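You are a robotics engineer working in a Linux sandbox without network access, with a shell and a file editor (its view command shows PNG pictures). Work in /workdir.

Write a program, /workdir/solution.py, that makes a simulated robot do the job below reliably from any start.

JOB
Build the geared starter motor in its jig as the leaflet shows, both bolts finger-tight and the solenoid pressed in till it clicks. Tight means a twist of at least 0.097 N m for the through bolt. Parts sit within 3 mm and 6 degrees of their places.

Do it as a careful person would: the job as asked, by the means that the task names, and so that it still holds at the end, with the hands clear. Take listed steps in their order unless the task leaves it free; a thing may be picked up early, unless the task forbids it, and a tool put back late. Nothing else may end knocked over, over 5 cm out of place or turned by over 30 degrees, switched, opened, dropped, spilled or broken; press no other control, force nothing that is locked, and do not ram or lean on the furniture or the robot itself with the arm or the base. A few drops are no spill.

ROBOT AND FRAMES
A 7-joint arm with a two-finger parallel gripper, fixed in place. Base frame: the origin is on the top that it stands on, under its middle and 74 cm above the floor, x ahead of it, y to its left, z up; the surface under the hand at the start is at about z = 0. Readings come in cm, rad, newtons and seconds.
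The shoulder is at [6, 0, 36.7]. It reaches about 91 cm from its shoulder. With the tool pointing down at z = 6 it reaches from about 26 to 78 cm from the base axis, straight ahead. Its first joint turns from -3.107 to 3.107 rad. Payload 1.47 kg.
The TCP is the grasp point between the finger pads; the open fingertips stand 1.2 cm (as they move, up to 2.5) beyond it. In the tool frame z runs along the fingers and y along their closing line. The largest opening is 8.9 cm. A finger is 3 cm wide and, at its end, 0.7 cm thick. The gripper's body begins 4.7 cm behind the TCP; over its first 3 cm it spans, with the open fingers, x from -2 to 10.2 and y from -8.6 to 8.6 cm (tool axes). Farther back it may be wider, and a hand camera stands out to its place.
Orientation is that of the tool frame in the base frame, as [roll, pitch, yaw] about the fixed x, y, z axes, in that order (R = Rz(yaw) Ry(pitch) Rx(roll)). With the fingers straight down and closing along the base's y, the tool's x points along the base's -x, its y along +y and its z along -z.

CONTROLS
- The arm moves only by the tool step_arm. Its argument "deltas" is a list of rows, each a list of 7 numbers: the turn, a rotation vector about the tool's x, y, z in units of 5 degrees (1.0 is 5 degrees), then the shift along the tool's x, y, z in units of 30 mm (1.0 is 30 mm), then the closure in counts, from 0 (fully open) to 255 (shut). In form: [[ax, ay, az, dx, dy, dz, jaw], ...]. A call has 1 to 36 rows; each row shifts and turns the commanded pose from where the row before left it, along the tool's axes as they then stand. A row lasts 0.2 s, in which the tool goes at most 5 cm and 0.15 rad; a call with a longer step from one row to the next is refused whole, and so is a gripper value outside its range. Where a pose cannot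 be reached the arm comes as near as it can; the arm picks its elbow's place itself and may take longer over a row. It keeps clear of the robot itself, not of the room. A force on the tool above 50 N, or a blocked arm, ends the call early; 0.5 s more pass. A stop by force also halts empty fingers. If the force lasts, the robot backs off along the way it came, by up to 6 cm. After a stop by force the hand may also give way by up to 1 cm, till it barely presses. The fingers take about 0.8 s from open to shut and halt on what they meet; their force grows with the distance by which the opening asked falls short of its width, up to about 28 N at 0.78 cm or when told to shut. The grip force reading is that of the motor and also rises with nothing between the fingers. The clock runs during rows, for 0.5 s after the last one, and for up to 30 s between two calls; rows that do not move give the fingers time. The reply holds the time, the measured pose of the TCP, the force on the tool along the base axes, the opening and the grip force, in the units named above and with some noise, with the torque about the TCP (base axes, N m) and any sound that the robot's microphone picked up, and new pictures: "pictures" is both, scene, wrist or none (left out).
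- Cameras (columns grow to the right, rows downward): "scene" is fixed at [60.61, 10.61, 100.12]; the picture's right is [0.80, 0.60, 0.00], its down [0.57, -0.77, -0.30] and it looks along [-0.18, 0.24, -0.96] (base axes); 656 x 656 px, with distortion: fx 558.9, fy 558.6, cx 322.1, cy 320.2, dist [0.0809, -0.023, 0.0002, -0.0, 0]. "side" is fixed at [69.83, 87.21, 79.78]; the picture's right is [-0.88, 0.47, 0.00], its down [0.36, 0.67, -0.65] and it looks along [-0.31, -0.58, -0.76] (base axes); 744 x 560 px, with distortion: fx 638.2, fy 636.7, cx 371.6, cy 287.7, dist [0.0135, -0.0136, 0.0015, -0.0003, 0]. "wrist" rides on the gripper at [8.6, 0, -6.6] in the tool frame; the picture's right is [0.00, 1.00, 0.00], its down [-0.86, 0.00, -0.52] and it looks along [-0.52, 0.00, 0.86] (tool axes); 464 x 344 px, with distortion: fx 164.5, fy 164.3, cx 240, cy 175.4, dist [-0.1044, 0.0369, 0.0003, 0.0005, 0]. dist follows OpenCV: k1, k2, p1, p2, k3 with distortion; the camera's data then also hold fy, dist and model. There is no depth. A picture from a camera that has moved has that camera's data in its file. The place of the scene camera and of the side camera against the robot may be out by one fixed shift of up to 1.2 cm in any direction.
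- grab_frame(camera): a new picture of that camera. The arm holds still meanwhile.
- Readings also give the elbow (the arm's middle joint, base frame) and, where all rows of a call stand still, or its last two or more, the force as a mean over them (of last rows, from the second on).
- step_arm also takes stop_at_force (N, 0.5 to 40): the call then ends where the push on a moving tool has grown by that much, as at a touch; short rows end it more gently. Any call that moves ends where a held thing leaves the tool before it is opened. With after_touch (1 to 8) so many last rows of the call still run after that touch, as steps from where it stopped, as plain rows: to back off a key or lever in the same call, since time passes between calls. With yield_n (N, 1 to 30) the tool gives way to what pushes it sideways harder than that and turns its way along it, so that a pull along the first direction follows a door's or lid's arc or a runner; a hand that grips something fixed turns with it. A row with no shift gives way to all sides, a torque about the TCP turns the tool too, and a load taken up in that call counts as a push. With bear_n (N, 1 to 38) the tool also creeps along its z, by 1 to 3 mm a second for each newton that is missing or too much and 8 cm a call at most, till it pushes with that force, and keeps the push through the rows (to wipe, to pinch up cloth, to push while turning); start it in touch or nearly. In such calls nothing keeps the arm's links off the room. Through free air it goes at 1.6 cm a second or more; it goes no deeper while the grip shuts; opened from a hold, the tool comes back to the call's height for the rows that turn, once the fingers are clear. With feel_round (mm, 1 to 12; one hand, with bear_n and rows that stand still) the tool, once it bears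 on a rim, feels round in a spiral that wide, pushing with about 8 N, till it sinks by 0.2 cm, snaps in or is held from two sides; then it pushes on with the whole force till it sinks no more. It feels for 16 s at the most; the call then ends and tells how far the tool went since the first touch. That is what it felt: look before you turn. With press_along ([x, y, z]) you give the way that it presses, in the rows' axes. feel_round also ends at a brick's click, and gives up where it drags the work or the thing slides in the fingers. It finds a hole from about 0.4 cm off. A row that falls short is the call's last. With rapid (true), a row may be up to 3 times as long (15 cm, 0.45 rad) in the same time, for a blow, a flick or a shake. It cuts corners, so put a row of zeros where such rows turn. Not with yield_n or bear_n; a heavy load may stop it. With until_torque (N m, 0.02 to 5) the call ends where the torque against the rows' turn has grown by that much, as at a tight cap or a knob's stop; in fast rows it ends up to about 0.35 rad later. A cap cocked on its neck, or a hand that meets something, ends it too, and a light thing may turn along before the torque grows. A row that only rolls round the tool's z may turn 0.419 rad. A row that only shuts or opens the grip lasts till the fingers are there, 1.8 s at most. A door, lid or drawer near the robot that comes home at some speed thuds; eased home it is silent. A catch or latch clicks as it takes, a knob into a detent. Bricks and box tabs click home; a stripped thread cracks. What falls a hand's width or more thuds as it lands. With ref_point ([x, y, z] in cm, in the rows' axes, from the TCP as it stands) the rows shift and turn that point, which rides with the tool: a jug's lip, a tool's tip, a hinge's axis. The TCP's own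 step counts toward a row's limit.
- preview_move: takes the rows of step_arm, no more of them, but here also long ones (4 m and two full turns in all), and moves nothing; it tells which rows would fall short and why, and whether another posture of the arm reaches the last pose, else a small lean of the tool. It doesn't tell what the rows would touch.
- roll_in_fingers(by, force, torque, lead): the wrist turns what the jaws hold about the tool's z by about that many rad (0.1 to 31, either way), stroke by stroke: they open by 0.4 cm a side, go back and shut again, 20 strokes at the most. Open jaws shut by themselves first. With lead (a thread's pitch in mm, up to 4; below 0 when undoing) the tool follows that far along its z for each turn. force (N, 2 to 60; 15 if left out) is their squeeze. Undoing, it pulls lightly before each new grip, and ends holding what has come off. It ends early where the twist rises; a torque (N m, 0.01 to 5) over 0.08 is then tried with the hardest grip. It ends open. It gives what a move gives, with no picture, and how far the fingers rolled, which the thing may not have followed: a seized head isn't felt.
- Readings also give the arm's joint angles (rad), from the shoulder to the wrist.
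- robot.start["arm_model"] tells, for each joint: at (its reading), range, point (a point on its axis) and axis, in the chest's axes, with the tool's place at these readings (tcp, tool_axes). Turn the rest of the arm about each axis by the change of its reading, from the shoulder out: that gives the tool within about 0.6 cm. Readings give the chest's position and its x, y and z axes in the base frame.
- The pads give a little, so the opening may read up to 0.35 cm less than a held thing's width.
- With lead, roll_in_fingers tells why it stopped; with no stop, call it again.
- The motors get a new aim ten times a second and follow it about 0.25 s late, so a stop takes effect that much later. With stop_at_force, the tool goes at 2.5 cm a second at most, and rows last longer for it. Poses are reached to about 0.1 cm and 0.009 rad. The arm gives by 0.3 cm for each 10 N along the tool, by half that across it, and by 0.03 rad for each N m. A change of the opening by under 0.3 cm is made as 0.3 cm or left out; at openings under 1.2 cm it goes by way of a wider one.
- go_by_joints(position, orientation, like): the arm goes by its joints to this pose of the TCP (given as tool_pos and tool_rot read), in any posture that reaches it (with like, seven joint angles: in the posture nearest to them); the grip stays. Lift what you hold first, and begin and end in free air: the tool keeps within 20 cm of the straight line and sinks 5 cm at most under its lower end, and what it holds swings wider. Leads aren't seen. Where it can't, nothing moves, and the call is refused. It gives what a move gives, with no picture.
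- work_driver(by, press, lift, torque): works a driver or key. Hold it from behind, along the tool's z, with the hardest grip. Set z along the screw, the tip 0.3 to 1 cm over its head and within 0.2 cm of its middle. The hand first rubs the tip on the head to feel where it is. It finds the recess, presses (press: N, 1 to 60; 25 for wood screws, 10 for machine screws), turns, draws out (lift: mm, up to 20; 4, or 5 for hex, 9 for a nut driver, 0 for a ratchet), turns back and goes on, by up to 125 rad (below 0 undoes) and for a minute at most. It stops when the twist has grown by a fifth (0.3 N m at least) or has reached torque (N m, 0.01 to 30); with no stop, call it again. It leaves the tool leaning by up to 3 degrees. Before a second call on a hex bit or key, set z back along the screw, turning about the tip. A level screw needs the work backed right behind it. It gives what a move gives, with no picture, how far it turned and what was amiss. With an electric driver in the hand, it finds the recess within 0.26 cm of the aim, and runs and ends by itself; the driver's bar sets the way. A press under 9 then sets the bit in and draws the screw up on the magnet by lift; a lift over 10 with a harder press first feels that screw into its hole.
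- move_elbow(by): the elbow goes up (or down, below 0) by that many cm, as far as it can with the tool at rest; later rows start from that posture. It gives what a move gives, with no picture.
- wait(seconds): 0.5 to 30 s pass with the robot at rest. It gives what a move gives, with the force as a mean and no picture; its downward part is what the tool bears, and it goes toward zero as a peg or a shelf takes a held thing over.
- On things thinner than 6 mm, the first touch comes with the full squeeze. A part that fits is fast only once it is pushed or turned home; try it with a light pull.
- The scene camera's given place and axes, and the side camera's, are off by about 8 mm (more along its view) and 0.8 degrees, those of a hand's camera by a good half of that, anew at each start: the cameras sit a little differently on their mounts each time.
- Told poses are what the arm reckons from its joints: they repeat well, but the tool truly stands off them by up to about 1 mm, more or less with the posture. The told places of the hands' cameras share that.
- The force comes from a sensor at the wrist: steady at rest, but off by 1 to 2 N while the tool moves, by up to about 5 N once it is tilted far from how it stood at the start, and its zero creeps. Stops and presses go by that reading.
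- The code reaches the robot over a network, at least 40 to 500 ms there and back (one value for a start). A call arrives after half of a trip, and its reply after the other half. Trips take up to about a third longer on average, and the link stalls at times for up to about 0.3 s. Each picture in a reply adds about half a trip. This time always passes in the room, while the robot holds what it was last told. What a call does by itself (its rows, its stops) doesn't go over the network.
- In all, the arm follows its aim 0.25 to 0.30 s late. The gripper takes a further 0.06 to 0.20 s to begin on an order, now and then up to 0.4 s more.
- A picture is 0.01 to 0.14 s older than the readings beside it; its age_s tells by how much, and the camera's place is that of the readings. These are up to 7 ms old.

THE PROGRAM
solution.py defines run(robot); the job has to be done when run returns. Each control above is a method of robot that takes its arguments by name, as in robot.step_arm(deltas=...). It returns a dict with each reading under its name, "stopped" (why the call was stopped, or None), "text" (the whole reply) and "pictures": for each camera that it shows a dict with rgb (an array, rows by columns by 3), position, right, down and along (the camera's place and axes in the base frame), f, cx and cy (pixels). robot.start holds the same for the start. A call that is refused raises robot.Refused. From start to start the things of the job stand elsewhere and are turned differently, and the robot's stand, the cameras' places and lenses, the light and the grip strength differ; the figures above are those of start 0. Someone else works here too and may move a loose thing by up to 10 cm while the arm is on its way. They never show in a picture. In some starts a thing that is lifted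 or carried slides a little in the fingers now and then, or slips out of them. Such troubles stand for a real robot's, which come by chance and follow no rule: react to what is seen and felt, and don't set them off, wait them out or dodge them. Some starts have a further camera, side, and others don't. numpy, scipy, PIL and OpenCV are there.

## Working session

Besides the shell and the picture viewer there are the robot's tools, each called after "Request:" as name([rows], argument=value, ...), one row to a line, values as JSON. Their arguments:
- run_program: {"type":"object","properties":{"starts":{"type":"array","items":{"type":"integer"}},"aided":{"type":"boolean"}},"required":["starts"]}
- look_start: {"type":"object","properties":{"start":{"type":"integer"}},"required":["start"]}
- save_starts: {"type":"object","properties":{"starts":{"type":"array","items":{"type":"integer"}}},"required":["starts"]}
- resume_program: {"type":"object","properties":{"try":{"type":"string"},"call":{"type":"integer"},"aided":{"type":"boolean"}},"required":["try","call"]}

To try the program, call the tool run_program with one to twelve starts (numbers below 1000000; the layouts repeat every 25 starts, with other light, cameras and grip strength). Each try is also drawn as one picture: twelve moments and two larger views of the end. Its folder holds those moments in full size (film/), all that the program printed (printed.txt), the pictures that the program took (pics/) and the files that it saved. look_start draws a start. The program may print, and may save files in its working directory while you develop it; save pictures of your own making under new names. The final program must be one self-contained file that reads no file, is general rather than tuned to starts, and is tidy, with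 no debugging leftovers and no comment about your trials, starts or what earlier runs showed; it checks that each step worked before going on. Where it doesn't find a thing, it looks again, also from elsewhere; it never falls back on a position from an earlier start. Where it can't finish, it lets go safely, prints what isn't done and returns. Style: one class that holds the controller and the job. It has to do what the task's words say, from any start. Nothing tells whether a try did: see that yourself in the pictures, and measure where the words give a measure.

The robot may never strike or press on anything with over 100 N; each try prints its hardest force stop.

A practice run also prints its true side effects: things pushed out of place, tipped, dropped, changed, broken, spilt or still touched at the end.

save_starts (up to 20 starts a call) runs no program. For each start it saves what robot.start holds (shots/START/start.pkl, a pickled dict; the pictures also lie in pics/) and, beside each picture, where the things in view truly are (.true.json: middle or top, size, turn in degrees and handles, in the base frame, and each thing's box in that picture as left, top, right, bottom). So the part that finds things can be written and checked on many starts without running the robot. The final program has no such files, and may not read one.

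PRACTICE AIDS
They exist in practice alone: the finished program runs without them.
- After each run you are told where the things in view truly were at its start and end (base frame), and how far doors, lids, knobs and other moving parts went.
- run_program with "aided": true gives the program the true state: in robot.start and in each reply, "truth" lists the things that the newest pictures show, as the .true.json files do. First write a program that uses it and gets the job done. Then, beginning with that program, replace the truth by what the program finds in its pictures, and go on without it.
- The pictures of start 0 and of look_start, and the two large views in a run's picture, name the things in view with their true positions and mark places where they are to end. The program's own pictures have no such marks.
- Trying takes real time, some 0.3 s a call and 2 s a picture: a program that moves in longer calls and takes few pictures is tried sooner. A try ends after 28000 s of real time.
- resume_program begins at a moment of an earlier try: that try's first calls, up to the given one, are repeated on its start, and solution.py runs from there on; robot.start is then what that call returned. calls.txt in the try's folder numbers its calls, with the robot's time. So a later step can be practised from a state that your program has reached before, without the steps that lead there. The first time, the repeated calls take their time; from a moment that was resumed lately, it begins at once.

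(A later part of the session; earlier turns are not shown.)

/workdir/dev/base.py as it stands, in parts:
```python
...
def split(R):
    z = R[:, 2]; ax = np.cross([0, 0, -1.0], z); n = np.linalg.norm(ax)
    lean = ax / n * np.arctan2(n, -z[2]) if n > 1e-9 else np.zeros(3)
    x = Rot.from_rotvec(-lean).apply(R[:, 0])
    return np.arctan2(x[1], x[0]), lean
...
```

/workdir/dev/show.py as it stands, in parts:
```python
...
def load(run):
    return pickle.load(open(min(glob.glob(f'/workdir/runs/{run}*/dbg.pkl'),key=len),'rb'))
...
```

```bash
cd /workdir && sed -n 100,445p src/2_job.py
```

```text
# folds: the turns by which a part is the same in its place (0: round)
# width, flats: its width between the fingers, and the directions in which they may close
# tips, offset: the fingertips' height over its foot, and its place along the fingers' width
# seat, lead: the height of its foot in the jig, and from how far over that it is guided
Part = namedtuple('Part', 'name model folds width flats tips offset seat lead fallen')
# For a part that has fallen over:
# waist, ends: a grip across it (height, width) and one along it (height, width, depth)
# tilt, rights: the tilt at which it lies, and the tilt from which it comes to stand by itself
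# slides: from how far over its seat it slides in by itself
Fallen = namedtuple('Fallen', 'waist ends tilt rights slides')
SQUARE, HEXAGON, ROUND = (np.arange(n) * 2 * np.pi / n for n in (4, 6, 24))
PARTS = {part.name: part for part in (
    Part('drive shaft', SHAFT, 3, 4.3, None, 5.25, 0.0, 1.0, 5.0,
         Fallen((5.6, 4.3), (5.6, 0.75, -1.7), 1.31, 0.0, 2.0)),
    *[Part(f'planet gear {n}', PLANET, 0, 1.6, None, 0.2, offset, 7.0, 1.0,
           Fallen((0.5, 1.6), (0.5, 1.0, 0.45), np.pi / 2, 0.7, 0.0))
      for n, offset in ((1, 0.0), (2, 0.7), (3, 0.7))],
    Part('ring gear', RING, 0, 5.35, None, 0.7, 0.0, DECK, 2.0,
         Fallen((1.2, 5.35), (1.2, 2.4, -1.2), np.pi / 2, 0.8, 0.0)),
    Part('gear shield', SHIELD, 0, 2.2, None, 0.58, 0.0, 8.1, 0.3,
         Fallen((0.28, 5.35), None, np.pi, 1.4, 0.0)),
    Part('armature', ARMATURE, 0, 2.2, None, 7.0, 0.0, 7.0, 2.5,
         Fallen((5.0, 4.0), (5.45, 6.1, -0.58), np.pi / 2, 0.0, 0.0)),
    Part('field casing', CASING, 0, 6.2, None, 5.8, 0.0, DECK, 10.8,
         Fallen((4.5, 6.2), (4.1, 8.2, -1.8), np.pi / 2, 0.3, 0.0)),
    Part('brush plate', BRUSH_PLATE, 4, 4.8, SQUARE, 0.48, 0.0, 14.2, 2.6,
         Fallen((0.15, 6.15), None, np.pi, 1.37, 0.0)),
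    Part('end cover', COVER, 2, 2.2, None, 2.25, 0.0, 14.5, 2.3,
         Fallen((0.9, 6.2), None, np.pi, 1.3, 0.0)),
    *[Part(f'through bolt {n}', BOLT, 0, 1.2, HEXAGON, 11.75, 0.0, 5.6, 11.0,
           Fallen((9.7, 0.6), (12.03, 1.15, -0.38), 1.53, 0.0, 6.0)) for n in (1, 2)],
    Part('solenoid', SOLENOID, 2, 4.0, None, 4.0, -0.4, 4.8, 1.2,
         Fallen((3.8, 4.0), (3.95, 4.9, -1.05), np.pi / 2, 0.06, 0.0)))}
MOTOR = [part for part in PARTS.values() if part.model is not SOLENOID]
BOLTS = [part for part in MOTOR if part.model is BOLT]
ON_BENCH = [PARTS[name] for name in ('end cover', 'brush plate', 'gear shield', 'field casing',
                                     'ring gear', 'drive shaft', 'planet gear 3')]
TALLEST = PARTS['field casing']  # the hand goes down nowhere without knowing where it stands
LEEWAY = model(disc(13.1, 0, height_of(TALLEST.model), DARK))  # where someone may have moved it
IN_RACKS = [(ARMATURE, (16.96, 5.32, 2.7)), (SOLENOID, (16.96, -10.28, 4.1)),
            (BOLT, (26.46, 2.22, 0.0)), (BOLT, (26.46, -4.18, 0.0))]
BENCH = (-41, -27.5), (46, 18)
PLATE_TOP = 0.8
TRAVEL_HEIGHT = 9.8  # over any part that stands on the bench
CARRY_HEIGHT = 4.0  # over all of them but the tallest
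BOLT_STOPS = (1.4, 1.2, 1.0, 0.8, 0.6)  # heights over its thread
THREAD_LENGTH = 0.6
PITCH_MM = 1.0
ADVANCE = PITCH_MM / 10 / (2 * np.pi)
TIGHT_TORQUE = 0.16
LEAST_TORQUE = 0.12
PROBES = [*(0.09 * heading(SQUARE + 0.4)), *(0.2 * heading(HEXAGON)), *(0.37 * heading(ROUND[1::3]))]
NUDGES = [*(6.0 * heading(ROUND[::2])), *(3.0 * heading(ROUND[1::2]))]
INSPECTED = 3.0
# Places on a finger's pad: from its middle towards its lower corner, and from its tip.
# Close by a wall a part can only be nipped with the upper corner of fingers that lean away.
PADS = [(0, 1.2), (0, 0.75), (0.7, 0.8), (0, 0.4), (1.1, 0.45), (1.3, 0.25)]
NIPS = [(-0.8, 0.1), (-1.2, 0.1), (-0.8, -0.05), (-1.2, -0.12)]

# score: how sure it is; over 1 once the hand's camera has seen the part there
Sighting = namedtuple('Sighting', 'model pose score')
# tool: the tool's pose in the part's frame; pivot: the height on the part that is pinched
# way: the direction from which the hand comes
Grip = namedtuple('Grip', 'tool width opening pivot usual cost way', defaults=[UP])
# tool: where the fingers start; move: by how much they slide the part; way: from where they come
Nudge = namedtuple('Nudge', 'opening tool move way')
# short: how far over that pose the part is let go
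Goal = namedtuple('Goal', 'pose short')


def period_of(part):
    """The turn after which a part looks the same; 0 if it is round."""
    count = part.folds or (0 if part.flats is None else len(part.flats))
    return 2 * np.pi / count if count else 0.0


def lie_of(part, pose):
    """How far a part is tilted from standing; the gears stand either way up."""
    tilt = tilt_of(pose)
    return min(tilt, np.pi - tilt) if part.model is PLANET or part.model is RING else tilt


def through_cover(part, seat, pose):
    """Whether a part is a bolt that is well into its hole in the end cover."""
    x, y, z = apply(inverse(pose) @ seat, part.lead * UP)
    return part.model is BOLT and np.hypot(x, y) < 1.1 and 2.0 < z < 12.0 and tilt_of(pose) < 0.4


def in_seat(part, seat, pose):
    """Whether a part is in its seat. A bolt may stand beside its thread: turning draws it in."""
    error = inverse(seat) @ pose
    if part.model is BOLT:
        aside, high = apart(seat, pose), error[2, 3]
        return through_cover(part, seat, pose) and high < 0.7 and aside < (1.15 if high > 0.1 else 0.7)
    off = np.linalg.norm(middle_of(Thing(part.model, pose)) - middle_of(Thing(part.model, seat)))
    spin = wrap(yaw_of(error), period_of(part)) if part.folds else 0.0
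    return off < 0.3 and lie_of(part, error) < 0.08 and abs(spin) < 0.08


def usual_grips(part):
    """The grips from over a part that stands. Leaning fingers take it with their lower corner."""
    yaws = SQUARE[1::2] if part.model is SOLENOID else ROUND if part.flats is None else part.flats
    ways = [(lean, part.offset, 0.0) for lean in np.radians([0, 6, -6])]
    ways += [(side * np.radians(degrees), -side * min(1.35, 0.9 + degrees / 80), 0.0)
             for degrees in (12, 18, 24, 30, 35, 40, 45, 50, 56) for side in (1, -1)]
    ways += [(0.0, along, 1.5) for along in (1.25, -1.25) if part.model is PLANET]
    for (lean, along, extra), yaw in itertools.product(ways, yaws):
        height = part.tips + abs(np.sin(lean)) * (1.5 + np.sign(lean) * along)
        tool = pointing_down(height * UP, yaw, lean) @ shift(-along, 0, -fingertip(part.width))
        yield Grip(tool, part.width, part.width + 1.6, part.tips + 0.4, True, 3 * abs(lean) + extra)


def waists_of(shape):
    """Heights and widths of places along all the round stretches of a model."""
    return [(height, 2 * p.circles[0, 2]) for p in shape.prisms
            if p.high - p.low > 0.7 and not p.circles[:, :2].any()
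            for height in np.linspace(p.low + 0.3, p.high - 0.3, 2 + int((p.high - p.low) / 3))]


def other_grips(part, pose, waist, ends, pads):
    """The grips across a part's waist and on its ends, from all sides that face up.
    The cheapest share the lean evenly between taking the part and holding it upright."""
    up = pose[2, :3]
    level = np.arctan2(up[1], up[0])
    ways = [(turn(z=yaw), *waist, pads) for yaw in (SQUARE[::2] if part.model is COVER else level + ROUND)]
    if ends:
        ways += [(turn(z=level) @ turn(x=angle), *ends[:2], [(0, ends[2]), (0.9, ends[2])])
                 for angle in SQUARE[1::2]]
    for (frame, height, width, places), lean in itertools.product(ways, np.arange(64) * np.pi / 32):
        centred = shift(z=height) @ frame @ pointing_down((0, 0, 0), 0, lean)
        x, y, z = up @ centred[:3, :3]
        if z > -0.48 or abs(y) > 0.45:
            continue
        cost = np.arccos(min(-z, 1)) ** 2 + lie_of(part, centred @ turn(x=np.pi)) ** 2 + 2 * abs(y)
        for (rank, (along, depth)), spare in itertools.product(enumerate(places), (1.6, 0.8)):
            tool = centred @ shift(along * np.copysign(1, x), 0, depth - fingertip(width))
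            yield Grip(tool, width, min(width + spare, WIDEST), height, False, cost + rank / 5 + 3 - spare)


def sweeping_poses(target, floor, way):
    """Poses of the shut fingers just over the floor, at a target or to its sides, the upright first."""
    hand = hand_model(0.0)
    leans = [np.zeros(3)] + [lean * axis for lean in (0.4, 0.7, 1.0) for axis in heading(ROUND[::2])]
    for lean, aside, yaw in itertools.product(leans, (0, 1.2, -1.2), SQUARE + np.arctan2(way[1], way[0])):
        tool = (shift(*target + aside * np.cross(UP, way)) @ turn(*lean) @ pointing_down((0, 0, 0), yaw)
                @ shift(z=-fingertip(0.0)))
        yield raised(tool, floor + 0.25 - apply(tool, hand.points)[:, 2].min())


def squared(part, grip, in_hand):
    """A part's pose in the tool frame once the closing fingers have centred and aligned it."""
    pinch, axis = apply(in_hand, grip.pivot * UP), in_hand[:3, 2]
    aligned = unit(axis * ((0, 1, 0) if abs(axis[1]) > 0.7 else (1, 0, 1)))
    in_hand = shift(y=-pinch[1]) @ turn_about(pinch, swing(axis, aligned)) @ in_hand
    if grip.usual and part.flats is not None:
        return in_hand @ turn(z=wrap(yaw_of(inverse(in_hand)), period_of(part)))
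    return in_hand


class Trouble(Exception):
    """A step did not work."""


class StarterBuilder:
    """Moves the arm, keeps track of the things on the bench and does the job."""

    def __init__(self, robot):
        self.robot = robot
        self.jaw = 0
        self.mount = np.eye(4)
        self.jig = None
        self.fixed = [Thing(STAND, np.eye(4))]
        self.loose = []
        self.built = {}
        self.hints = []
        self.tried_grasps = []
        self.first_pictures = {}
        self.gains = dict.fromkeys(robot.start['pictures'], 1.0)
        self.held = self.hold = self.in_hand = self.taken_from = None
        self.knocked = self.tight = self.clicked = False
        self.note(robot.start)

    # ---- moving

    def note(self, reply, aim=None):
        """Takes in a reply. Rows count from the pose last asked for, which the arm only meets
        to within its joints' steps, so that pose is kept up from the rows and the readings."""
        self.reply = reply
        self.tool = shift(*reply['tool_pos'])
        self.tool[:3, :3] = Rotation.from_euler('xyz', reply['tool_rot']).as_matrix()
        self.opening = reply['grip_width']
        self.clicked |= any(sound in str(reply.get('heard')) for sound in ('snap', 'click'))
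        if aim is None or np.linalg.norm(self.tool[:3, 3] - aim[:3, 3]) > 0.25:
            self.aim, self.free_moves = self.tool, 0
        elif aim is not self.aim:
            self.free_moves += 1
            self.aim = between(aim, self.tool, max(1 / self.free_moves, 0.25))
        return reply

    def still(self, count=1, **options):
        reply = self.robot.step_arm(deltas=[[0, 0, 0, 0, 0, 0, self.jaw]] * count, **options)
        return self.note(reply, None if 'bear_n' in options else self.aim)

    def follow(self, path, speed=18.0, **options):
        """Goes through the poses in straight lines. Returns whether it got to the end."""
        poses = [self.aim]
        for pose in path:
            last = poses[-1]
            count = int(max(np.linalg.norm(pose[:3, 3] - last[:3, 3]) / (0.2 * speed),
                            np.linalg.norm(spin_of(inverse(last) @ pose)) / 0.14)) + 1
            poses += [between(last, pose, (i + 1) / count) for i in range(count)]
        while len(poses) > 1:
            leg, poses = [self.aim] + poses[1:37], poses[36:]
            steps = [inverse(a) @ b for a, b in zip(leg, leg[1:])]
            rows = [[*(np.degrees(spin_of(step)) / 5).tolist(), *(step[:3, 3] / 3).tolist(), self.jaw]
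                    for step in steps]
            reply = self.robot.step_arm(deltas=rows, **options)
            self.note(reply, None if reply['stopped'] else leg[-1])
            if reply['stopped'] or 'out of reach' in reply['text']:
                return False
        return True

    def route(self, goal):
        """Poses that lead over everything known to stand on the bench, up to over the goal.
        An upright part is kept low on the way, so that it has not far to fall."""
        start, end = polar(self.tool), polar(goal)
        change = end - start
        length = np.hypot(change[0] * max(start[1], end[1]), change[1])
        spin = abs(change[0] + change[3]) + np.linalg.norm(change[4:])
        if length < 0.6 and spin < 0.08:
            return []
        movers, things = self.movers(), self.things('held') + self.hints
        path = [from_polar(values) for values in
                np.linspace(start, end, int(max(length / 3, spin / 0.13)) + 2)]
        floor, least = TRAVEL_HEIGHT, np.linspace(start[2], end[2], len(path))
        if self.held and self.hold.usual:
            floor, least[1:-1] = max(CARRY_HEIGHT, TRAVEL_HEIGHT * np.linalg.norm(start[4:])), 0
            things += [Thing(LEEWAY, shift(*seen.pose[:2, 3]))
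                       for seen in self.loose if seen.model is TALLEST.model]
        heights = np.array([self.free_height(pose, movers, things, floor) for pose in path])
        heights = np.max([heights, np.r_[heights[1:], 0], np.r_[0, heights[:-1]], least], 0)
        heights = np.minimum(np.maximum.accumulate(heights), np.maximum.accumulate(heights[::-1])[::-1])
        return [raised(pose, height - pose[2, 3]) for pose, height in zip(path, heights)]

    def travel(self, goal, tries=2):
        """Goes to a pose. Where the arm gets in its own way, it reaches out and lifts its elbow."""
        path = self.route(goal) + [goal]
        for leg in np.array_split(path, len(path) // (10 * tries) + 1):
            if self.follow(leg, 8.0 if self.held else 18.0):
                self.keep_elbow_up()
                continue
            if not self.reply['stopped']:
                angle, _, height, *turns = polar(self.tool)
                self.follow(self.route(from_polar([angle, 44, height + 2, *turns])))
                self.keep_elbow_up(0.0)
                if tries > 1:
                    return self.travel(goal, tries - 1)
            raise Trouble('the arm was stopped on its way')

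    def rise(self, by):
        goal = raised(self.aim, by)
        if not any(self.follow([raised(self.aim, 0.5), goal], 5.0) for _ in range(3)):
            raise Trouble('the hand does not come up')

    def keep_elbow_up(self, slack=0.4):
        along = unit(wrist_of(self.tool) - SHOULDER)
        aside, elbow = unit(np.cross(UP, along)), self.reply['elbow'] - SHOULDER
        if abs(np.arctan2(elbow @ aside, elbow @ np.cross(along, aside))) > slack:
            with suppress(self.robot.Refused):
                self.note(self.robot.move_elbow(by=30), self.aim.copy())

    @staticmethod
    def free_height(tool, movers, things, floor):
        def carried():
            return [Thing(shape, tool @ pose) for shape, pose in movers]

        tool = raised(tool, floor - points_of(carried())[:, 2].min())
        while tool[2, 3] < 40 and room_round(carried(), things, 1.6) < 1.5:
            tool = raised(tool, 1.0)
        return tool[2, 3]

    def movers(self):
        """The hand and what it holds, in the tool frame."""
        hand = [Thing(hand_model(self.opening), np.eye(4))]
        return hand + [Thing(self.held.model, self.in_hand)] if self.held else hand

    def grip(self, opening):
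        self.jaw = jaw_for(opening)
        self.still(2)

    def unwind(self):
        """Takes up the plain posture, high over the jig."""
        angle = float(azimuth(self.jig[:3, 3]))
        pose = from_polar([angle, 39, 34, 0, 0, 0, 0])
        with suppress(Trouble):
            self.travel(pose)
        with suppress(self.robot.Refused):
            self.note(self.robot.go_by_joints(
                position=pose[:3, 3].tolist(), like=[angle, 0, 0, 2.2, 0, 1, 0],
                orientation=Rotation.from_matrix(pose[:3, :3]).as_euler('xyz').tolist()))

    # ---- seeing

    def things(self, *but):
        """Everything known on the bench and in the hand, but for those named or given."""
        things = {name: Thing(PARTS[name].model, self.jig @ pose) for name, pose in self.built.items()}
        if self.jig is not None:
            things['jig'] = Thing(JIG, self.jig)
        if self.held:
            things['held'] = Thing(self.held.model, self.tool @ self.in_hand)
        names = [item for item in but if isinstance(item, str)]
        return (self.fixed + [thing for name, thing in things.items() if name not in names]
                + [Thing(*seen[:2]) for seen in self.loose if all(seen is not item for item in but)])

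    def forget(self, sighting):
        self.loose = [seen for seen in self.loose if seen is not sighting]

    def hint_at(self, shape, *poses):
        """Notes where a part of that kind, whose place is not known, may be."""
        self.hints = [hint for hint in self.hints if hint.model is not shape]
        self.hints += [Thing(shape, pose) for pose in poses]

    def look(self):
        picture = self.still(pictures='wrist')['pictures']['wrist']
        fingers = Thing(Model(hand_prisms(self.opening), None, None), self.tool)
        return make_view(picture, self.gains['wrist'], self.mount, [fingers])

    def look_at(self, point, yaw, distance=10.0):
        """A view of a point from as near as the open hand safely gets; None if it gets nowhere."""
        hand, things, outward = hand_model(WIDEST), self.things() + self.hints, azimuth(point)
        for further in range(0, 25, 3):
            for lean in (0.0, 0.25, -0.25, 0.5, 0.75):
                pose = (turn_about(point, lean * heading(outward - np.pi / 2))
                        @ pointing_down(point + (distance + further) * UP, outward + yaw))
                if (pose[2, 3] > TRAVEL_HEIGHT + 1 and reachable(pose) and reachable(raised(pose, 6))
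                        and room_for(hand, pose, things, 3.0) > 2.5):
                    self.jaw = 0
                    with suppress(Trouble):
                        self.travel(pose)
                        return self.look()
                    return None
        return None

    def overview(self, camera='scene'):
        return make_view(self.robot.grab_frame(camera=camera)['pictures'][camera], self.gains[camera])
```

```bash
cd /workdir && sed -n 965,1429p src/2_job.py
```

```text
            self.hint_at(part.model, shift(*(self.tool - plan.tool)[:2, 3]) @ seen.pose)
        self.follow([shift(*plan.way) @ self.aim], 8.0)

    def tried_before(self, tool):
        return sum(apart(tool, old) < 2 and np.linalg.norm(spin_of(inverse(old) @ tool)) < 0.4
                   for old in self.tried_grasps)

    def doubt(self, seen):
        """Has a part looked for anew, beginning where it seemed to be."""
        self.forget(seen)
        self.hints.append(Thing(*seen[:2]))

    def hover(self, seen, grip):
        grasp, top = seen.pose @ grip.tool, points_of([seen[:2]])[:, 2].max()
        low = apply(grasp, fingertip(grip.width) * UP)[2]
        self.jaw = jaw_for(grip.opening)
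        self.travel(shift(*(max(top + 2, TRAVEL_HEIGHT) - low) * grip.way) @ grasp)

    def pick(self, part):
        """Takes up a part. Returns whether it is held so that it can go into the jig."""
        if abs(self.reply['joint angles'][2]) > 1.3:
            self.unwind()
        seen, grip, goes_in = self.choose(part)
        for _ in range(6):
            self.hover(seen, grip)
            above, before = self.look(), seen.pose
            self.confirm(above, part, seen)
            self.review(above, before)
            if self.missing(TALLEST) > 0:
                raise Trouble(f'the {TALLEST.name} is no longer where it stood')
            seen, grip, goes_in = self.choose(part)
            if apart(seen.pose, before) < 1.5:
                break
        self.hover(seen, grip)
        try:
            self.take(part, seen, grip, above)
        except Trouble:
            self.tried_grasps.append(seen.pose @ grip.tool)
            self.doubt(seen)
            raise
        upward, in_jig = grip.usual and grip.way[2] > 0.8, apart(seen.pose, self.jig) < 7
        way = seen.pose[:3, 2] if upward else grip.way
        lift = max(3.2 if upward and part.model is not BOLT else 6.0, (part.lead + 1) * in_jig)
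        if self.threaded(part, seen.pose):
            lift = 1.8 if part.model is BOLT else 0.3
        path = [shift(*up * way) @ self.aim for up in (0.2, 0.6, 1.2, lift) if up <= lift]
        if not (self.follow(path, 2.5, stop_at_force=15) if in_jig else self.follow(path, 8.0)):
            raise Trouble(f'the {part.name} did not come up')
        return goes_in

    def threaded(self, part, pose):
        """Whether a part is a bolt that is through the end cover, or the cover with one through it."""
        if part.model is COVER:
            return apart(pose, self.jig) < 3 and any(bolt.name in self.built for bolt in BOLTS)
        return through_cover(part, self.jig @ self.seat_of(part), pose)

    def take(self, part, seen, grip, above):
        """Goes down round a part, closes on it and finds how it sits in the fingers."""
        grasp = seen.pose @ grip.tool
        if not self.follow([grasp], 2.5, stop_at_force=5):
            if self.tool[2, 3] > grasp[2, 3] + 0.2:
                raise Trouble(f'the fingers met something beside the {part.name}')
            self.follow([raised(self.aim, 0.15)], 2.0)
        near, thing, others = self.look(), Thing(*seen[:2]), self.things(seen)
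        keyed = bool(period_of(part)) or not grip.usual
        in_view = share_in_view(near, thing, others) > 0.25
        sigmas = [0.2, 0.2, 0.06, 0, 0, 0.1 * keyed]
        if in_view and self.stands_free(seen) and fit_pose([near], thing, others, sigmas).score < 0.4:
            raise Trouble(f'the {part.name} is not between the fingers')
        fit = fit_pose([above, near][:1 + in_view], thing, others, sigmas)
        self.grip(-1)
        view = self.look()
        if abs(self.opening - grip.width) > min(0.35, grip.width / 3):
            raise Trouble(f'the fingers did not close on the {part.name}')
        self.forget(seen)
        pose = self.tool @ squared(part, grip, inverse(self.tool) @ (fit if fit.score > 0.3 else seen).pose)
        fit = fit_pose([view], Thing(part.model, pose), others, [0.1, 0.1, 0.01, 0.01, 0.01, 0.008])
        self.held, self.hold, self.taken_from = part, grip, seen.pose
        self.in_hand = inverse(self.tool) @ (fit.pose if in_view and fit.score > 0.4 else pose)

    def holding(self):
        return self.held is not None and self.opening > self.hold.width - 0.45

    def check_grip(self):
        if not self.holding():
            raise Trouble(f'the {self.held.name} has slipped')

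    def see_held(self, view):
        """Finds how the part sits in the fingers now."""
        self.check_grip()
        part, others, usual = self.held, self.things('held'), self.hold.usual
        if part.model is BOLT:
            return self.see_bolt_tip(view)
        keyed, thing = usual and bool(period_of(part)), Thing(part.model, self.tool @ self.in_hand)
        pinch = self.tool @ shift(*apply(self.in_hand, self.hold.pivot * UP))
        sigmas = [0.1, 0.1, 0.01, 0.01, 0.01, 0.01 * keyed] if usual else [0.1, 0.1, 0.05, 0.01, 0.02, 0]
        fit = fit_pose([view], thing, others, sigmas, frame=pinch)
        slides = [pinch @ shift(x, 0, z) @ turn(y=angle) @ inverse(pinch)
                  for x in np.arange(-0.72, 0.73, 0.08) for z in np.arange(-0.4, 0.9, 0.08)
                  for angle in np.arange(-0.3, 0.31, 0.03)]
        slid = fit_pose([view], thing._replace(pose=edge_scan(view, thing, others, slides)), others,
                        [0.3, 0.1, 0.3, 0.01, 0.1, 0.1 * keyed], frame=pinch)
        before, after = (project(view, apply(pose, thing.model.points)) for pose in (fit.pose, slid.pose))
        if slid.score > fit.score + 0.1 and np.linalg.norm(after - before, axis=1).max() > 2:
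            fit = slid
        if fit.score >= 0.4:
            self.in_hand = inverse(self.tool) @ fit.pose
        elif usual:
            raise Trouble(f'the {part.name} is not seen in the fingers')

    def see_bolt_tip(self, view):
        """A held bolt can only tilt straight towards the camera or away from it, which shows
        in nothing but where its colour ends."""
        pose, eye = self.tool @ self.in_hand, view.pose[:3, 3]
        head, tip = apply(pose, 12.1 * UP), pose[:3, 3]
        across = np.cross(unit(tip - head), unit(eye - tip)) @ self.tool[:3, 1]
        if abs(across) < 0.2:
            return
        axis, angles = np.sign(across) * self.tool[:3, 1], np.arange(-0.35, 0.35, 0.002)
        tips = head + Rotation.from_rotvec(np.outer(angles, axis)).apply(tip - head)
        end = np.argmax(sample(view.maps[GOLD], project(view, tips)[None])[0] < 0.3)
        angle = angles[end] - 0.008
        if end and abs(angle) > 0.019:
            self.in_hand = inverse(self.tool) @ turn_about(head, angle * axis) @ pose

    # ---- putting in

    def line_up(self, part, seat):
        """Looks from over the seat. Gives the seat shifted into line with the pin or hole that
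        the part meets first."""
        view = self.look()
        self.see_held(view)
        if self.hold.usual or share_in_view(view, Thing(JIG, self.jig), self.things('jig')) > 0.5:
            self.see_jig(view)
        entry = seat[:3, 3]
        if part.model is PLANET:
            entry = apply(self.see_carrier(view), entry)
        elif part.model is BOLT:
            cover = self.see_built(view, PARTS['end cover'])
            if cover.score < 0.55:
                self.strike_off(PARTS['end cover'])
                raise Trouble('the end cover has moved')
            entry = apply(cover.pose @ inverse(self.built['end cover']), entry + part.lead * UP)
        return self.jig @ shift(*(entry - seat[:3, 3])[:2]) @ seat

    def tool_for(self, pose, up=0.0):
        """The tool's pose that has the held part so far over a pose."""
        return raised(pose, up) @ inverse(self.in_hand)

    def lower(self, entry, home, lead, stops, enough, slack=0.0):
        """Lowers the held part till it bears, and takes the aim anew at each of the stops. Where
        the part is held up before it is low enough, it looks whether it has slid and tries a
        little to each side. Returns whether it is down."""
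        def gap():
            return (self.tool @ self.in_hand)[2, 3] - home[2, 3]

        way = [(entry, lead + 0.4), (entry, lead - 0.55), (home, lead - 0.8), (home, stops[0])]
        probes, lowest, aside, centre = [], np.inf, np.zeros(3), np.zeros(3)
        while True:
            self.follow([shift(*aside) @ self.tool_for(pose, up) for pose, up in way if up < gap()],
                        1.1, stop_at_force=8)
            self.free_moves = 0
            for up in stops[1:]:
                if not self.reply['stopped']:
                    self.follow([shift(*aside) @ self.tool_for(home, up)], 1.1, stop_at_force=8)
            if gap() >= enough and len(probes) % 6 == 0 and self.held.model is not BOLT:
                with suppress(Trouble):
                    self.see_held(self.look())
            self.check_grip()
            if gap() < lowest - 0.35:
                probes, lowest, centre = PROBES[:4 if gap() < enough + slack else None], gap(), aside
            if gap() < enough or not probes:
                return gap() < enough + slack
            aside = centre + probes.pop(0)
            start = self.tool_for(entry if gap() > lead - 0.55 else home, gap() + 0.3)
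            self.follow([raised(self.aim, 0.3), shift(*aside) @ start], 2.0, stop_at_force=20)

    def set_on_thread(self, home):
        """Lets the chamfer lead the held bolt's tip on to the thread, as it may jump if dropped
        there. Where the tip is pushed aside, it is set in anew a little further that way."""
        for _ in range(4):
            if self.follow([self.tool_for(home, -0.08)], 0.3, stop_at_force=15):
                return
            home = shift(*0.05 * unit((self.tool @ self.in_hand - home)[:2, 3])) @ home
            self.follow([self.tool_for(home, BOLT_STOPS[-1])], 1.1, stop_at_force=15)

    def let_go(self):
        """Opens the fingers a little and draws them up off the part."""
        thing = Thing(self.held.model, self.tool @ self.in_hand)
        self.grip(max(self.opening, 1.2) + 0.8)
        if not self.hold.usual:
            self.still(8)
        self.held = None
        self.hint_at(*thing)
        low = apply(self.tool, fingertip(self.opening) * UP)[2] - 1.5 * abs(self.tool[2, 0])
        self.rise(max(points_of([thing])[:, 2].max() - low, 0) + 2.0)

    def bring_over_seat(self, part):
        """Returns where the held part is to go, and that pose in line with its way in."""
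        seat, pose = self.seat_of(part), self.tool @ self.in_hand
        if self.threaded(part, pose):
            yaw = yaw_of(inverse(self.jig) @ pose)
            seat = seat @ turn(z=yaw - wrap(yaw, period_of(part)) if part.folds else yaw)
            self.follow([self.tool_for(self.jig @ seat, pose[2, 3] - part.seat)], 0.5, stop_at_force=12)
            return Goal(seat, 0.0), self.jig @ seat
        for _ in range(4):
            goal = self.plan_place(part, self.hold, self.in_hand, self.things('held'))
            if goal is None:
                raise Trouble(f'the {part.name} cannot be put in as it is held')
            self.travel(self.tool_for(self.jig @ goal.pose, part.lead + 2.0))
            entry = self.line_up(part, goal.pose)
            over = self.tool_for(entry, part.lead + 0.6)
            if apart(over, self.tool) < 0.6 and np.linalg.norm(spin_of(inverse(over) @ self.tool)) < 0.06:
                break
        self.follow([over], 4.0)
        return goal, entry

    def place(self, part):
        goal, entry = self.bring_over_seat(part)
        if part.model is BOLT:
            # Once it is well into the cover it is let go in any case, as it would lift the cover.
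            stops, enough = np.maximum(BOLT_STOPS, goal.short), part.lead - 2.0
        else:
            stops, enough = [goal.short or -0.5], goal.short + 0.15
        # A part that has slid along the camera's line of sight seems higher than it is.
        slack = 0.4 if part.lead > 0.9 else 0.15
        if not self.lower(entry, self.jig @ goal.pose, part.lead, stops, enough, slack):
            raise Trouble(f'the {part.name} does not go into its seat')
        if part.model is BOLT and not goal.short and not self.reply['stopped']:
            self.set_on_thread(self.jig @ goal.pose)
        self.let_go()
        self.built[part.name] = goal.pose
        self.check_seated(part, self.look() if self.hold.usual else None)
        self.hint_at(part.model)

    def check_seated(self, part, view=None):
        """Strikes a part off those in the jig unless it is seen in its seat."""
        seat = self.built[part.name]
        if view is None:
            view = self.look_at(apply(self.jig @ seat, height_of(part.model) * UP), 0.0, 5.0) or self.look()
        with suppress(Trouble):
            self.see_jig(view)
        fit = self.see_built(view, part)
        if (fit.score < 0.45 or not in_seat(part, seat, fit.pose)
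                or part.model is BOLT and not self.stands_straight(part)):
            self.strike_off(part)
            raise Trouble(f'the {part.name} does not sit in its place')

    def strike_off(self, part):
        self.hints.append(Thing(part.model, self.jig @ self.built.pop(part.name)))

    def stands_straight(self, bolt):
        """Whether a bolt's shank is seen to run into its thread, from two sides."""
        for side in (0.9, -0.9):
            seat = self.jig @ self.built[bolt.name]
            x, y = (seat - self.jig)[:2, 3]
            yaw = wrap(np.arctan2(y, x) + side - azimuth(seat[:3, 3]))
            view = self.look_at(apply(seat, height_of(BOLT) * UP), np.clip(yaw, -2.2, 2.2), 5.0)
            if view is not None and self.shank_in_view(view, bolt) < 0.6:
                return False
        return True

    def shank_in_view(self, view, bolt):
        """How much of a seated bolt's lower shank has its colour, or is hidden."""
        with suppress(Trouble):
            self.see_jig(view)
        eye = view.pose[:3, 3]
        shank = apply(self.jig @ self.built[bolt.name], np.outer(np.arange(0.8, 3.0, 0.2), UP))
        cover = cast(self.things(bolt.name), eye, unit(shank - eye), 0.2)[0]
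        hidden = cover < np.linalg.norm(shank - eye, axis=1)
        return np.mean(hidden | (sample(view.maps[GOLD], project(view, shank)[None])[0] > 0.3))

    def set_down(self, part):
        """Puts the held part on a free spot, upright if it can."""
        with suppress(Trouble):
            self.see_held(self.look())
        self.check_grip()
        things = self.things('held')
        spots, goal = self.free_spots(things, self.tool), None
        for tilt in (0.0, part.fallen.tilt):
            goal = goal or self.plan_rest(part, self.hold, self.in_hand, things, spots, tilt)
        if goal is None:
            raise Trouble(f'there is no room for the {part.name}')
        self.travel(self.tool_for(goal.pose, 7.0))
        if self.follow([self.tool_for(goal.pose, goal.short + 0.6)], 2.5, stop_at_force=5):
            self.follow([self.tool_for(goal.pose, goal.short or -0.4)], 0.5, stop_at_force=3)
        self.check_grip()
        self.let_go()

    def put_back(self, part):
        self.travel(self.tool_for(self.taken_from, 7.0))
        if not self.lower(self.taken_from, self.taken_from, 6.0, [-0.5], 0.8):
            raise Trouble(f'the {part.name} does not go back')
        self.let_go()

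    def recover(self):
        """Gets the hand empty and up after a step that did not work."""
        part, ways = self.held, [self.put_back, self.set_down]
        if self.holding() and self.threaded(part, self.tool @ self.in_hand):
            self.let_go()
        for put_away in ways[::-1] if part and part.fallen.rights else ways:
            if self.holding():
                self.follow([raised(self.aim, 1.0)], 2.0)
                with suppress(Trouble):
                    put_away(part)
        if self.holding():
            self.follow([raised(self.aim, -self.tool[2, 3])], 2.5, stop_at_force=4)
            self.let_go()
        elif self.held:
            self.hint_at(part.model, self.taken_from, self.jig @ self.seat_of(part))
            self.held, self.knocked = None, apart(self.tool, self.jig) < 15
        if self.jaw == 255:
            self.grip(self.opening + 1.0)
        with suppress(Trouble):
            self.rise(max(1.0, 20 - self.tool[2, 3]))

    def advance(self, part):
        """Takes the next step towards having the part in the jig. Returns False if one is lost."""
        for wanted in (part, TALLEST):
            if self.missing(wanted) > 0:
                return self.search(wanted)
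        last = PARTS[list(self.built)[-1]] if self.built else None
        knocked, self.knocked = self.knocked, False
        if knocked and last and not any(last.model is shape for shape in (SHAFT, PLANET, BOLT)):
            self.check_seated(last)
        if self.pick(part):
            self.place(part)
        else:
            self.set_down(part)
        return True

    def put_in(self, parts):
        """Works on the first of the parts that is not in the jig, till all are."""
        steps = Counter()
        while todo := [part for part in parts if part.name not in self.built]:
            part = todo[0]
            if steps[part.name] > 14:
                raise Trouble(f'the {part.name} could not be put in')
            steps[part.name] += 1
            try:
                if not self.advance(part):
                    steps[part.name] += 7
            except (Trouble, self.robot.Refused) as trouble:
                print(f'Trying again, as {trouble}.')
                self.recover()

    def persist(self, step, *arguments):
        """Takes a step, up to five times where it does not work."""
        for _ in range(4):
            try:
                return step(*arguments)
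            except (Trouble, self.robot.Refused) as trouble:
                print(f'Trying again, as {trouble}.')
                self.recover()
        return step(*arguments)

    # ---- fastening

    def reach_for(self, part, opening, height, yaws):
        """Brings the open fingers, pointing straight down, to a height on a part in the jig."""
        def over(pose, up):
            tools = [pointing_down(apply(pose, (height + up) * UP), yaw_of(pose) + yaw)
                     @ shift(z=-fingertip(opening)) for yaw in yaws]
            return min(tools, key=lambda tool: abs(polar(tool)[3]))

        self.jaw = jaw_for(opening)
        self.travel(over(self.jig @ self.built[part.name], 2.8))
        view = self.look()
        self.see_jig(view)
        fit = self.see_built(view, part)
        if fit.score < 0.35:
            self.strike_off(part)
            raise Trouble(f'the {part.name} is not seen in its place')
        x, y, z = self.built[part.name][:3, 3]
        if fit.pose[2, 3] > z + 0.3:
            z = fit.pose[2, 3]
            self.built[part.name] = shift(x, y, min(z, part.seat))
        pose = self.jig @ shift(x, y, z) @ turn(z=yaw_of(fit.pose))
        self.travel(over(pose, 2.0))
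        if not self.follow([over(pose, 0.0)], 2.5, stop_at_force=6):
            raise Trouble(f'the fingers met something at the {part.name}')

    def screw(self, bolt, angle):
        """Turns a bolt in by an angle at the most. Returns the twist that stopped it, or 0."""
        self.reach_for(bolt, bolt.width + 1.2, bolt.tips + 0.1, HEXAGON)
        turned, why = 0.0, None
        while turned < angle - 0.2 and not why:
            reply = self.note(self.robot.roll_in_fingers(
                by=min(angle - turned, 17.0), force=40 if angle < 7 else 15, torque=TIGHT_TORQUE,
                lead=PITCH_MM))
            turned, why = turned + max(reply['fingers rolled'], 0.5), reply['stopped']
        self.jaw = jaw_for(bolt.width + 1.2)
        self.rise(3.0)
        self.built[bolt.name] = raised(self.built[bolt.name], -ADVANCE * min(turned, self.turn_left(bolt)))
        if 'nothing' in (why or ''):
            self.check_seated(bolt)
        about = re.search(r'about ([\d.]+) N m', why or '')
        return float(about[1]) if about else TIGHT_TORQUE * ('torque asked for' in (why or ''))

    def turn_left(self, bolt):
        return (self.built[bolt.name][2, 3] - bolt.seat + THREAD_LENGTH) / ADVANCE

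    def tighten(self, bolt, tries):
        """Returns whether the bolt took the twist with its head down on the cover."""
        return any(self.screw(bolt, max(self.turn_left(bolt), 4.0) + 2.5) >= LEAST_TORQUE
                   and self.turn_left(bolt) < 6 for _ in range(tries))

    def tighten_bolts(self):
        """Runs both bolts down before either is tight, as one alone would cock the cover, and
        goes over them a second time, as each shifts the load on the other."""
        self.put_in(MOTOR)
        self.check_seated(PARTS['end cover'])
        self.screw(BOLTS[1], self.turn_left(BOLTS[1]) - 4.0)
        for bolt in BOLTS:
            if not self.tighten(bolt, 5):
                self.strike_off(bolt)
                raise Trouble(f'{bolt.name} does not get tight')
        for bolt in BOLTS:
            self.tighten(bolt, 2)

    def press_home(self, part):
        """Presses on the solenoid with the fingertips, harder and harder, till it clicks."""
        self.put_in([part])
        if self.clicked:
            return
        self.reach_for(part, 1.3, height_of(part.model) + 0.4, SQUARE[1::2])
        start = self.aim
        self.follow([raised(start, -1.8)], 1.0, stop_at_force=5)
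        for _ in range(14):
            if self.clicked or np.linalg.norm(self.reply['wrist_force']) > 43:
                break
            # The arm bends outward under the load, which each step takes back.
            back = (start - self.tool)[:2, 3] + GIVE * np.array(self.reply['wrist_force'][:2])
            self.follow([shift(*np.clip(0.8 * back, -0.15, 0.15), -0.18) @ self.aim], 1.5)
        self.rise(start[2, 3] + 3.0 - self.aim[2, 3])
        if not self.clicked:
            raise Trouble(f'the {part.name} did not click')
        self.check_seated(part, self.look())

    def build(self):
        self.find_jig()
        self.persist(self.calibrate_hand_camera)
        self.put_in(MOTOR)
        self.persist(self.tighten_bolts)
        self.tight, self.clicked = True, False
        self.persist(self.press_home, PARTS['solenoid'])
        self.park()

    def work(self):
        """Does the job, or as much of it as can be done."""
        try:
            self.build()
            print('The starter motor is built.')
        except (Trouble, self.robot.Refused) as trouble:
            with suppress(Trouble, self.robot.Refused):
                self.recover()
                self.rise(10.0)
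            left = [f'the {name} is not in its place' for name in PARTS if name not in self.built]
            left += ['the bolts are not tight'] * (not self.tight)
            left += ['the solenoid is not pressed in'] * (not (self.tight and self.clicked))
            print(f'Stopped, as {trouble}. Not done: {"; ".join(left)}.')


def run(robot):
    StarterBuilder(robot).work()
```

```bash
cd /workdir && sed -n 560,766p src/2_job.py; ls runs/056_start105/pics | wc -l; ls runs/056_start105/pics | grep png | sort -n | awk -F_ '$1>270 && $1<330' | tr '\n' ' '; cat dev/show.py
```

```text
            near = scan_yaw(view, Thing(part.model, near), others, period)
        fit = fit_pose([view], Thing(part.model, near), others, [1, 1, 0.02, 0, 0, 0.3 * bool(period)],
                       (2.5, 1.5, 1.5))
        return Fit(raised(fit.pose, pose[2, 3] - fit.pose[2, 3]), fit.score)

    def on_bench(self, point, margin=0.0):
        local = apply(inverse(self.jig), point)[:2]
        return (local + margin > BENCH[0]).all() and (local - margin < BENCH[1]).all()

    def floor_at(self, point):
        """The height on which a part comes to rest there: the bench's or that of the jig's plate."""
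        plate = JIG.prisms[1]
        local = apply(inverse(self.jig), point) * (1, 1, 0)
        return PLATE_TOP * (local @ plate.planes.T <= plate.reach).all()

    def bench_centres(self):
        """The centres of squares of 22 cm that cover the bench."""
        line = range(-66, 67, 22)
        centres = [self.jig[:3, 3] * (1, 1, 0) + (x, y, 0) for x in line for y in line]
        return [centre for centre in centres if self.on_bench(centre, 12)]

    def missing(self, part):
        """How many parts of that kind are neither in the jig nor known to be anywhere."""
        return (sum(other.model is part.model and other.name not in self.built for other in PARTS.values())
                - sum(seen.model is part.model for seen in self.loose))

    def survey(self, view, centres):
        """Notes the parts that a view shows standing on the bench and that are not known yet."""
        for part in ON_BENCH:
            known = [seen for seen in self.loose if seen.model is part.model]
            count, others = self.missing(part) + len(known), self.things(*known)
            found = [seen for centre in centres if count for seen in
                     self.candidates(view, part, shift(*centre[:2]), 11.5, others, count + 1)]
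            for seen in sorted(found, key=lambda seen: -seen.score):
                foot = seen.pose[:3, 3]
                if count and self.on_bench(foot) and clearance(foot[None] + 0.4 * UP, others) > 0.3:
                    others.append(Thing(*seen[:2]))
                    count -= 1
                    if all(apart(seen.pose, old.pose) > 1.5 for old in known):
                        self.loose.append(seen)

    def confirm(self, view, part, old):
        """Renews a sighting from near by, or drops it if the part is not there."""
        self.forget(old)
        thing, others, period = Thing(*old[:2]), self.things(), period_of(part)
        if self.stands_free(old):
            fit = self.fit_standing(view, part, old.pose, 1.0, others)
            outlined = fit.score > (0.6 if part.model is PLANET else 0.45)
            found = (self.candidates(view, part, old.pose, 2.5, others, 1)
                     or [Sighting(part.model, fit.pose, 1.3)] * outlined)
            self.loose += found
            if not found:
                self.hint_at(*thing)
            return
        fit = fit_pose([view], thing._replace(pose=scan_level(view, thing, others, 0.2)), others,
                       [0.1, 0.1, 0.02, 0, 0, 0.1 * bool(period or tilt_of(old.pose) > 0.1)])
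        if fit.score > 0.35:
            self.loose.append(Sighting(part.model, fit.pose, max(1 + fit.score, old.score)))
        elif old.score > 1 and share_in_view(view, thing, others) < 0.3:
            self.loose.append(old)
        else:
            self.hint_at(*thing)

    @staticmethod
    def stands_free(seen):
        return (any(part.model is seen.model for part in ON_BENCH)
                and seen.pose[2, 3] < PLATE_TOP + 0.1 and tilt_of(seen.pose) < 0.01)

    def review(self, view, centre):
        """Brings what is known of the loose parts round a place up to date."""
        for old in sorted(self.loose, key=lambda seen: -height_of(seen.model)):
            if (self.stands_free(old) and 1 < apart(old.pose, centre) < 14
                    and share_in_view(view, Thing(*old[:2]), self.things(old)) > 0.7):
                self.confirm(view, next(part for part in ON_BENCH if part.model is old.model), old)
        self.survey(view, [centre[:3, 3]])

    def see_jig(self, view):
        """Takes the jig's pose as it appears from the arm's present posture."""
        fit = fit_pose([view], Thing(JIG, self.jig), self.things('jig'), [0.2, 0.2, 0.2, 0, 0, 0.01])
        if fit.score < 0.5:
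            raise Trouble('the jig is not seen in its place')
        self.jig = fit.pose

    def see_built(self, view, part):
        """The pose of a part that is in the jig, in the jig's frame."""
        thing = Thing(part.model, self.jig @ self.built[part.name])
        others = self.things(part.name)
        if part.model is BOLT:
            if sample(view.maps[OCHRE], project(view, apply(thing.pose, [[12.6 * UP]]))) < 0.5:
                return Fit(self.built[part.name], 0.0)
            thing = Thing(BOLT_HEAD, thing.pose)
            thing = thing._replace(pose=edge_scan(view, thing, others, [shift(z=z / 10) for z in range(7)]))
            thing = thing._replace(pose=scan_yaw(view, thing, others, period_of(part)))
        fit = fit_pose([view], thing, others, [0.1, 0.1, 0.2, 0.02, 0.02, 0.1 * bool(period_of(part))],
                       (4, 3, 2, 1.5, 1.5))
        return Fit(inverse(self.jig) @ fit.pose, fit.score)

    def see_carrier(self, view):
        """The turn of the drive shaft, which spins freely with the planets on it."""
        names = list(self.built)
        shaft = self.built['drive shaft']
        planets = [disc(0.82, 6.0, 7.0, BRASS, at=(inverse(shaft) @ self.built[name])[:2, 3])
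                   for name in names[1:]]
        shape, others = model(*SHAFT.prisms, *planets), self.things(*names)
        spun = scan_yaw(view, Thing(shape, self.jig @ shaft @ turn(z=-0.54)), others, 1.1)
        kept, spun = (fit_pose([view], Thing(shape, pose), others, [0.02, 0.02, 0.01, 0, 0, 0.05],
                               (2, 1.5, 1.5)) for pose in (self.jig @ shaft, spun))
        fit = spun if spun.score > max(kept.score + 0.1, 0.72) else kept
        return turn(z=yaw_of(inverse(self.jig @ shaft) @ fit.pose) * (fit.score > 0.55))

    # ---- looking for what is missing

    def traces_of(self, part, view, centres, earlier=None):
        known = [points_of([thing]) for thing in self.things('jig') if thing.model is not RACKS]
        if not view.hand:
            cube = ARM_RADIUS * np.array(list(itertools.product((-1.2, 1.2), repeat=3)))
            known += [np.vstack([cube + self.reply['elbow'], cube + end])
                      for end in (SHOULDER, wrist_of(self.tool))]
            known.append(apply(self.tool, hand_model(WIDEST).points))
        supports = [thing for thing in self.things() if thing.model is RACKS or thing.model is JIG]
        return traces(view, part.model, centres, known, supports, earlier)[:2]

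    def leads(self, part):
        """Points at which a part may be: where it was last, where the fixed cameras show
        something new, and then wherever any camera shows its colours."""
        hints = [middle_of(hint) for hint in self.hints if hint.model is part.model]
        yield from (point for point in hints if np.linalg.norm((point - self.tool[:3, 3])[:2]) < 7)
        centres = sorted(self.bench_centres(), key=lambda centre: np.linalg.norm(centre - self.tool[:3, 3]))
        for aside in (0.0, -0.9, 0.9):
            with suppress(Trouble):
                self.park(aside)
            new, old = [], []
            for camera, earlier in self.first_pictures.items():
                view = self.aligned_overview(camera)
                if camera == 'scene' and not aside:
                    self.fixed[2] = self.find_leaflet(view)
                new += self.traces_of(part, view, centres, earlier)
                old += self.traces_of(part, view, centres)
            yield from new[:1] + hints + old[:1] + new[1:] + old[1:]
        for centre in apply(self.jig, [(x, y, 0) for x in (0, -17, 17, -34, 34) for y in (-19, -5, 9)]):
            view = self.look_at(centre, 0.0, 16.0) if radius_of(centre) > INNERMOST else None
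            if view is not None:
                yield from self.traces_of(part, view, [centre])

    def search(self, part):
        tried = []
        for point in self.leads(part):
            roofed = cast(self.fixed, point + 50 * UP, -UP[None])[0][0] < 44
            fresh = all(np.linalg.norm(point - old) > 3 for old in tried)
            if fresh and self.on_bench(point, 3) and not roofed:
                tried.append(point)
                if self.inspect(part, point):
                    self.hint_at(part.model)
                    return True
        print(f'The {part.name} is not to be seen.')
        return False

    def vantage(self, point):
        """The place over which the hand's camera, turned to any side, sees a point best."""
        things, targets = self.things(), point + heading(HEXAGON)

        def hidden(place):
            eyes = place + CAMERA[0] * heading(HEXAGON) + 20 * UP
            return (radius_of(place) < INNERMOST) + np.linalg.norm(place - point) / 40 + np.mean(
                [cast(things, eye, unit(targets - eye))[0] < np.linalg.norm(targets - eye, axis=1)
                 for eye in eyes])

        return min([point, *(point + 10 * heading(ROUND[::2]))], key=hidden)

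    def inspect(self, part, point):
        """Looks at a place from three sides and notes the part if it is there."""
        place = self.vantage(point) if point[2] < 4 else point
        views, seat = [], self.seat_of(part)
        for yaw in np.copysign(2.1, polar(self.tool)[3]) * np.r_[1, 0, -1]:
            view = self.look_at(place, yaw)
            if view is not None:
                views.append(view)
            elif self.reply['stopped']:
                break
        guesses = [hint.pose for hint in (Thing(part.model, self.jig @ seat), *self.hints)
                   if hint.model is part.model and np.linalg.norm(middle_of(hint) - point) < 7]
        if len(views) < 2:
            return False
        pose = find_any_way_up(views, part.model, period_of(part), point, guesses, self.things())
        if pose is None:
            return False
        pose = self.settled(part, pose)
        if in_seat(part, self.jig @ seat, pose):
            run_in = np.clip(part.seat - pose[2, 3], 0, THREAD_LENGTH * (part.model is BOLT))
            self.built[part.name] = raised(seat, -run_in)
        else:
            self.loose.append(Sighting(part.model, pose, INSPECTED))
        return True

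    def settled(self, part, pose):
        """The pose made upright and put on the bench, where it is nearly so."""
        middle, axis = middle_of(Thing(part.model, pose)), pose[:3, 2]
        if tilt_of(pose) > lie_of(part, pose):
            pose, axis = turn_about(middle, np.pi * pose[:3, 0]) @ pose, -axis
        if tilt_of(pose) < 0.25 / np.ptp(part.model.points, axis=0).max():
            pose = turn_about(middle, swing(axis, UP)) @ pose
        points = apply(pose, part.model.points)
        gap = min(point[2] - self.floor_at(point) for point in points)
        return raised(pose, -gap) if -0.4 < gap < 0.22 else pose

    # ---- picking up

1798
272_wrist.png 274_wrist.png 278_wrist.png 290_wrist.png 292_wrist.png 295_wrist.png 297_wrist.png 299_wrist.png 310_wrist.png 320_wrist.png 327_wrist.png # show.py RUN call [call ...]  (env Z zoom, C cols, O=0 no overlay, CROP=x0,y0,x1,y1) -> dev/a.png
import os
from t_scene import *
exec(open('/workdir/src/2_job.py').read())
def load(run):
    return pickle.load(open(min(glob.glob(f'/workdir/runs/{run}*/dbg.pkl'),key=len),'rb'))
def getview(d,n):
    p=d['pics'][n];im=cv2.imdecode(p['png'],1).astype(np.float32);s=p['state']
    hand=[Thing(Model(hand_prisms(s['opening']),None,None),s['tool'])] if p['wrist'] else []
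    return View(p['pose'],p['focal'],p['centre'],p['dist'],im,colour_maps(im),hand)
MOD={p.name.rstrip(' 123'):p.model for p in PARTS.values()};MOD['jig']=JIG
if __name__=='__main__':
    ims=[];Z=float(os.environ.get('Z',1.3))
    for a in sys.argv[1:]:
        if a.startswith('0') or a.startswith('r'): run=a.lstrip('r');d=load(run);continue
        n=int(a);v=getview(d,n)
        th=[Thing(MOD[m],p) for k,m,p,s in d['fits'] if k==n and m in MOD and s>.25] if os.environ.get('O','1')=='1' else []
        im=draw(v,th,Z)
        if 'CROP' in os.environ:
            x0,y0,x1,y1=[int(float(x)*Z) for x in os.environ['CROP'].split(',')];im=np.ascontiguousarray(im[y0:y1,x0:x1])
        ims.append(lab(im,f'{run}#{n}'))
    h=max(i.shape[0] for i in ims);w=max(i.shape[1] for i in ims)
    ims=[cv2.copyMakeBorder(i,0,h-i.shape[0],0,w-i.shape[1],cv2.BORDER_CONSTANT) for i in ims]
    grid(ims,int(os.environ.get('C',2)),'/workdir/dev/a.png')
```

```bash
cd /workdir && ls runs/056_start105/pics | grep png | sort -n | grep -v wrist | head -12 | tr '\n' ' '; echo; cat runs/056_start105/pics/100_wrist.json | head -c 900; echo; python3 - <<'E'
import json,glob
for n in range(85,125):
    for f in glob.glob(f'/workdir/runs/056_start105/pics/{n:03d}_*.json'):
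        if 'true' in f: continue
        d=json.load(open(f)); print(f.split('/')[-1], [round(x,1) for x in d['position']], d.get('t'), d.get('time'))
E
```

```text
000_scene.png 000_side.png 002_scene.png 007_scene.png 008_side.png 009_scene.png 031_scene.png 032_side.png 359_scene.png 360_side.png 392_scene.png 393_side.png 

088_wrist.json [46.7, 41.6, 9.4] None None
090_wrist.json [46.7, 41.6, 9.4] None None
094_wrist.json [31.4, 36.2, 19.4] None None
099_wrist.json [31.4, 36.2, 19.1] None None
102_wrist.json [22.5, 36.5, 19.9] None None
105_wrist.json [22.6, 36.6, 10.5] None None
108_wrist.json [22.7, 36.7, 10.4] None None
112_wrist.json [22.1, 38.8, 20.5] None None
118_wrist.json [22.1, 38.7, 20.2] None None
121_wrist.json [54.5, 26.1, 18.7] None None
124_wrist.json [54.5, 25.9, 9.5] None Nonecat: runs/056_start105/pics/100_wrist.json: No such file or directory
```

```bash
cd /workdir && python3 - <<'E'
import json,glob,cv2,numpy as np
fs=[]
for n in range(285,366):
    for f in sorted(glob.glob(f'/workdir/runs/056_start105/pics/{n:03d}_*.json')):
        if 'true' in f: continue
        d=json.load(open(f)); print(f.split('/')[-1], [round(x,1) for x in d['position']]); fs.append(f[:-5]+'.png')
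E
```

```text
290_wrist.json [27.0, 38.3, 29.4]
292_wrist.json [31.9, 24.7, 29.9]
295_wrist.json [16.4, 29.3, 29.8]
297_wrist.json [29.1, 41.6, 29.4]
299_wrist.json [27.1, 38.4, 29.5]
310_wrist.json [27.2, 46.3, 29.5]
320_wrist.json [27.2, 38.4, 29.0]
327_wrist.json [27.1, 46.4, 28.8]
333_wrist.json [27.1, 38.4, 28.8]
339_wrist.json [44.5, 51.0, 22.6]
343_wrist.json [44.3, 51.1, 17.2]
345_wrist.json [44.3, 51.0, 17.2]
351_wrist.json [34.2, 26.2, 28.3]
353_wrist.json [35.7, 41.1, 28.2]
355_wrist.json [22.1, 34.9, 28.2]
359_scene.json [60.1, 25.1, 107.5]
360_side.json [63.3, 100.8, 69.3]
362_wrist.json [20.4, 18.5, 22.0]
364_wrist.json [17.6, 33.5, 22.2]
```

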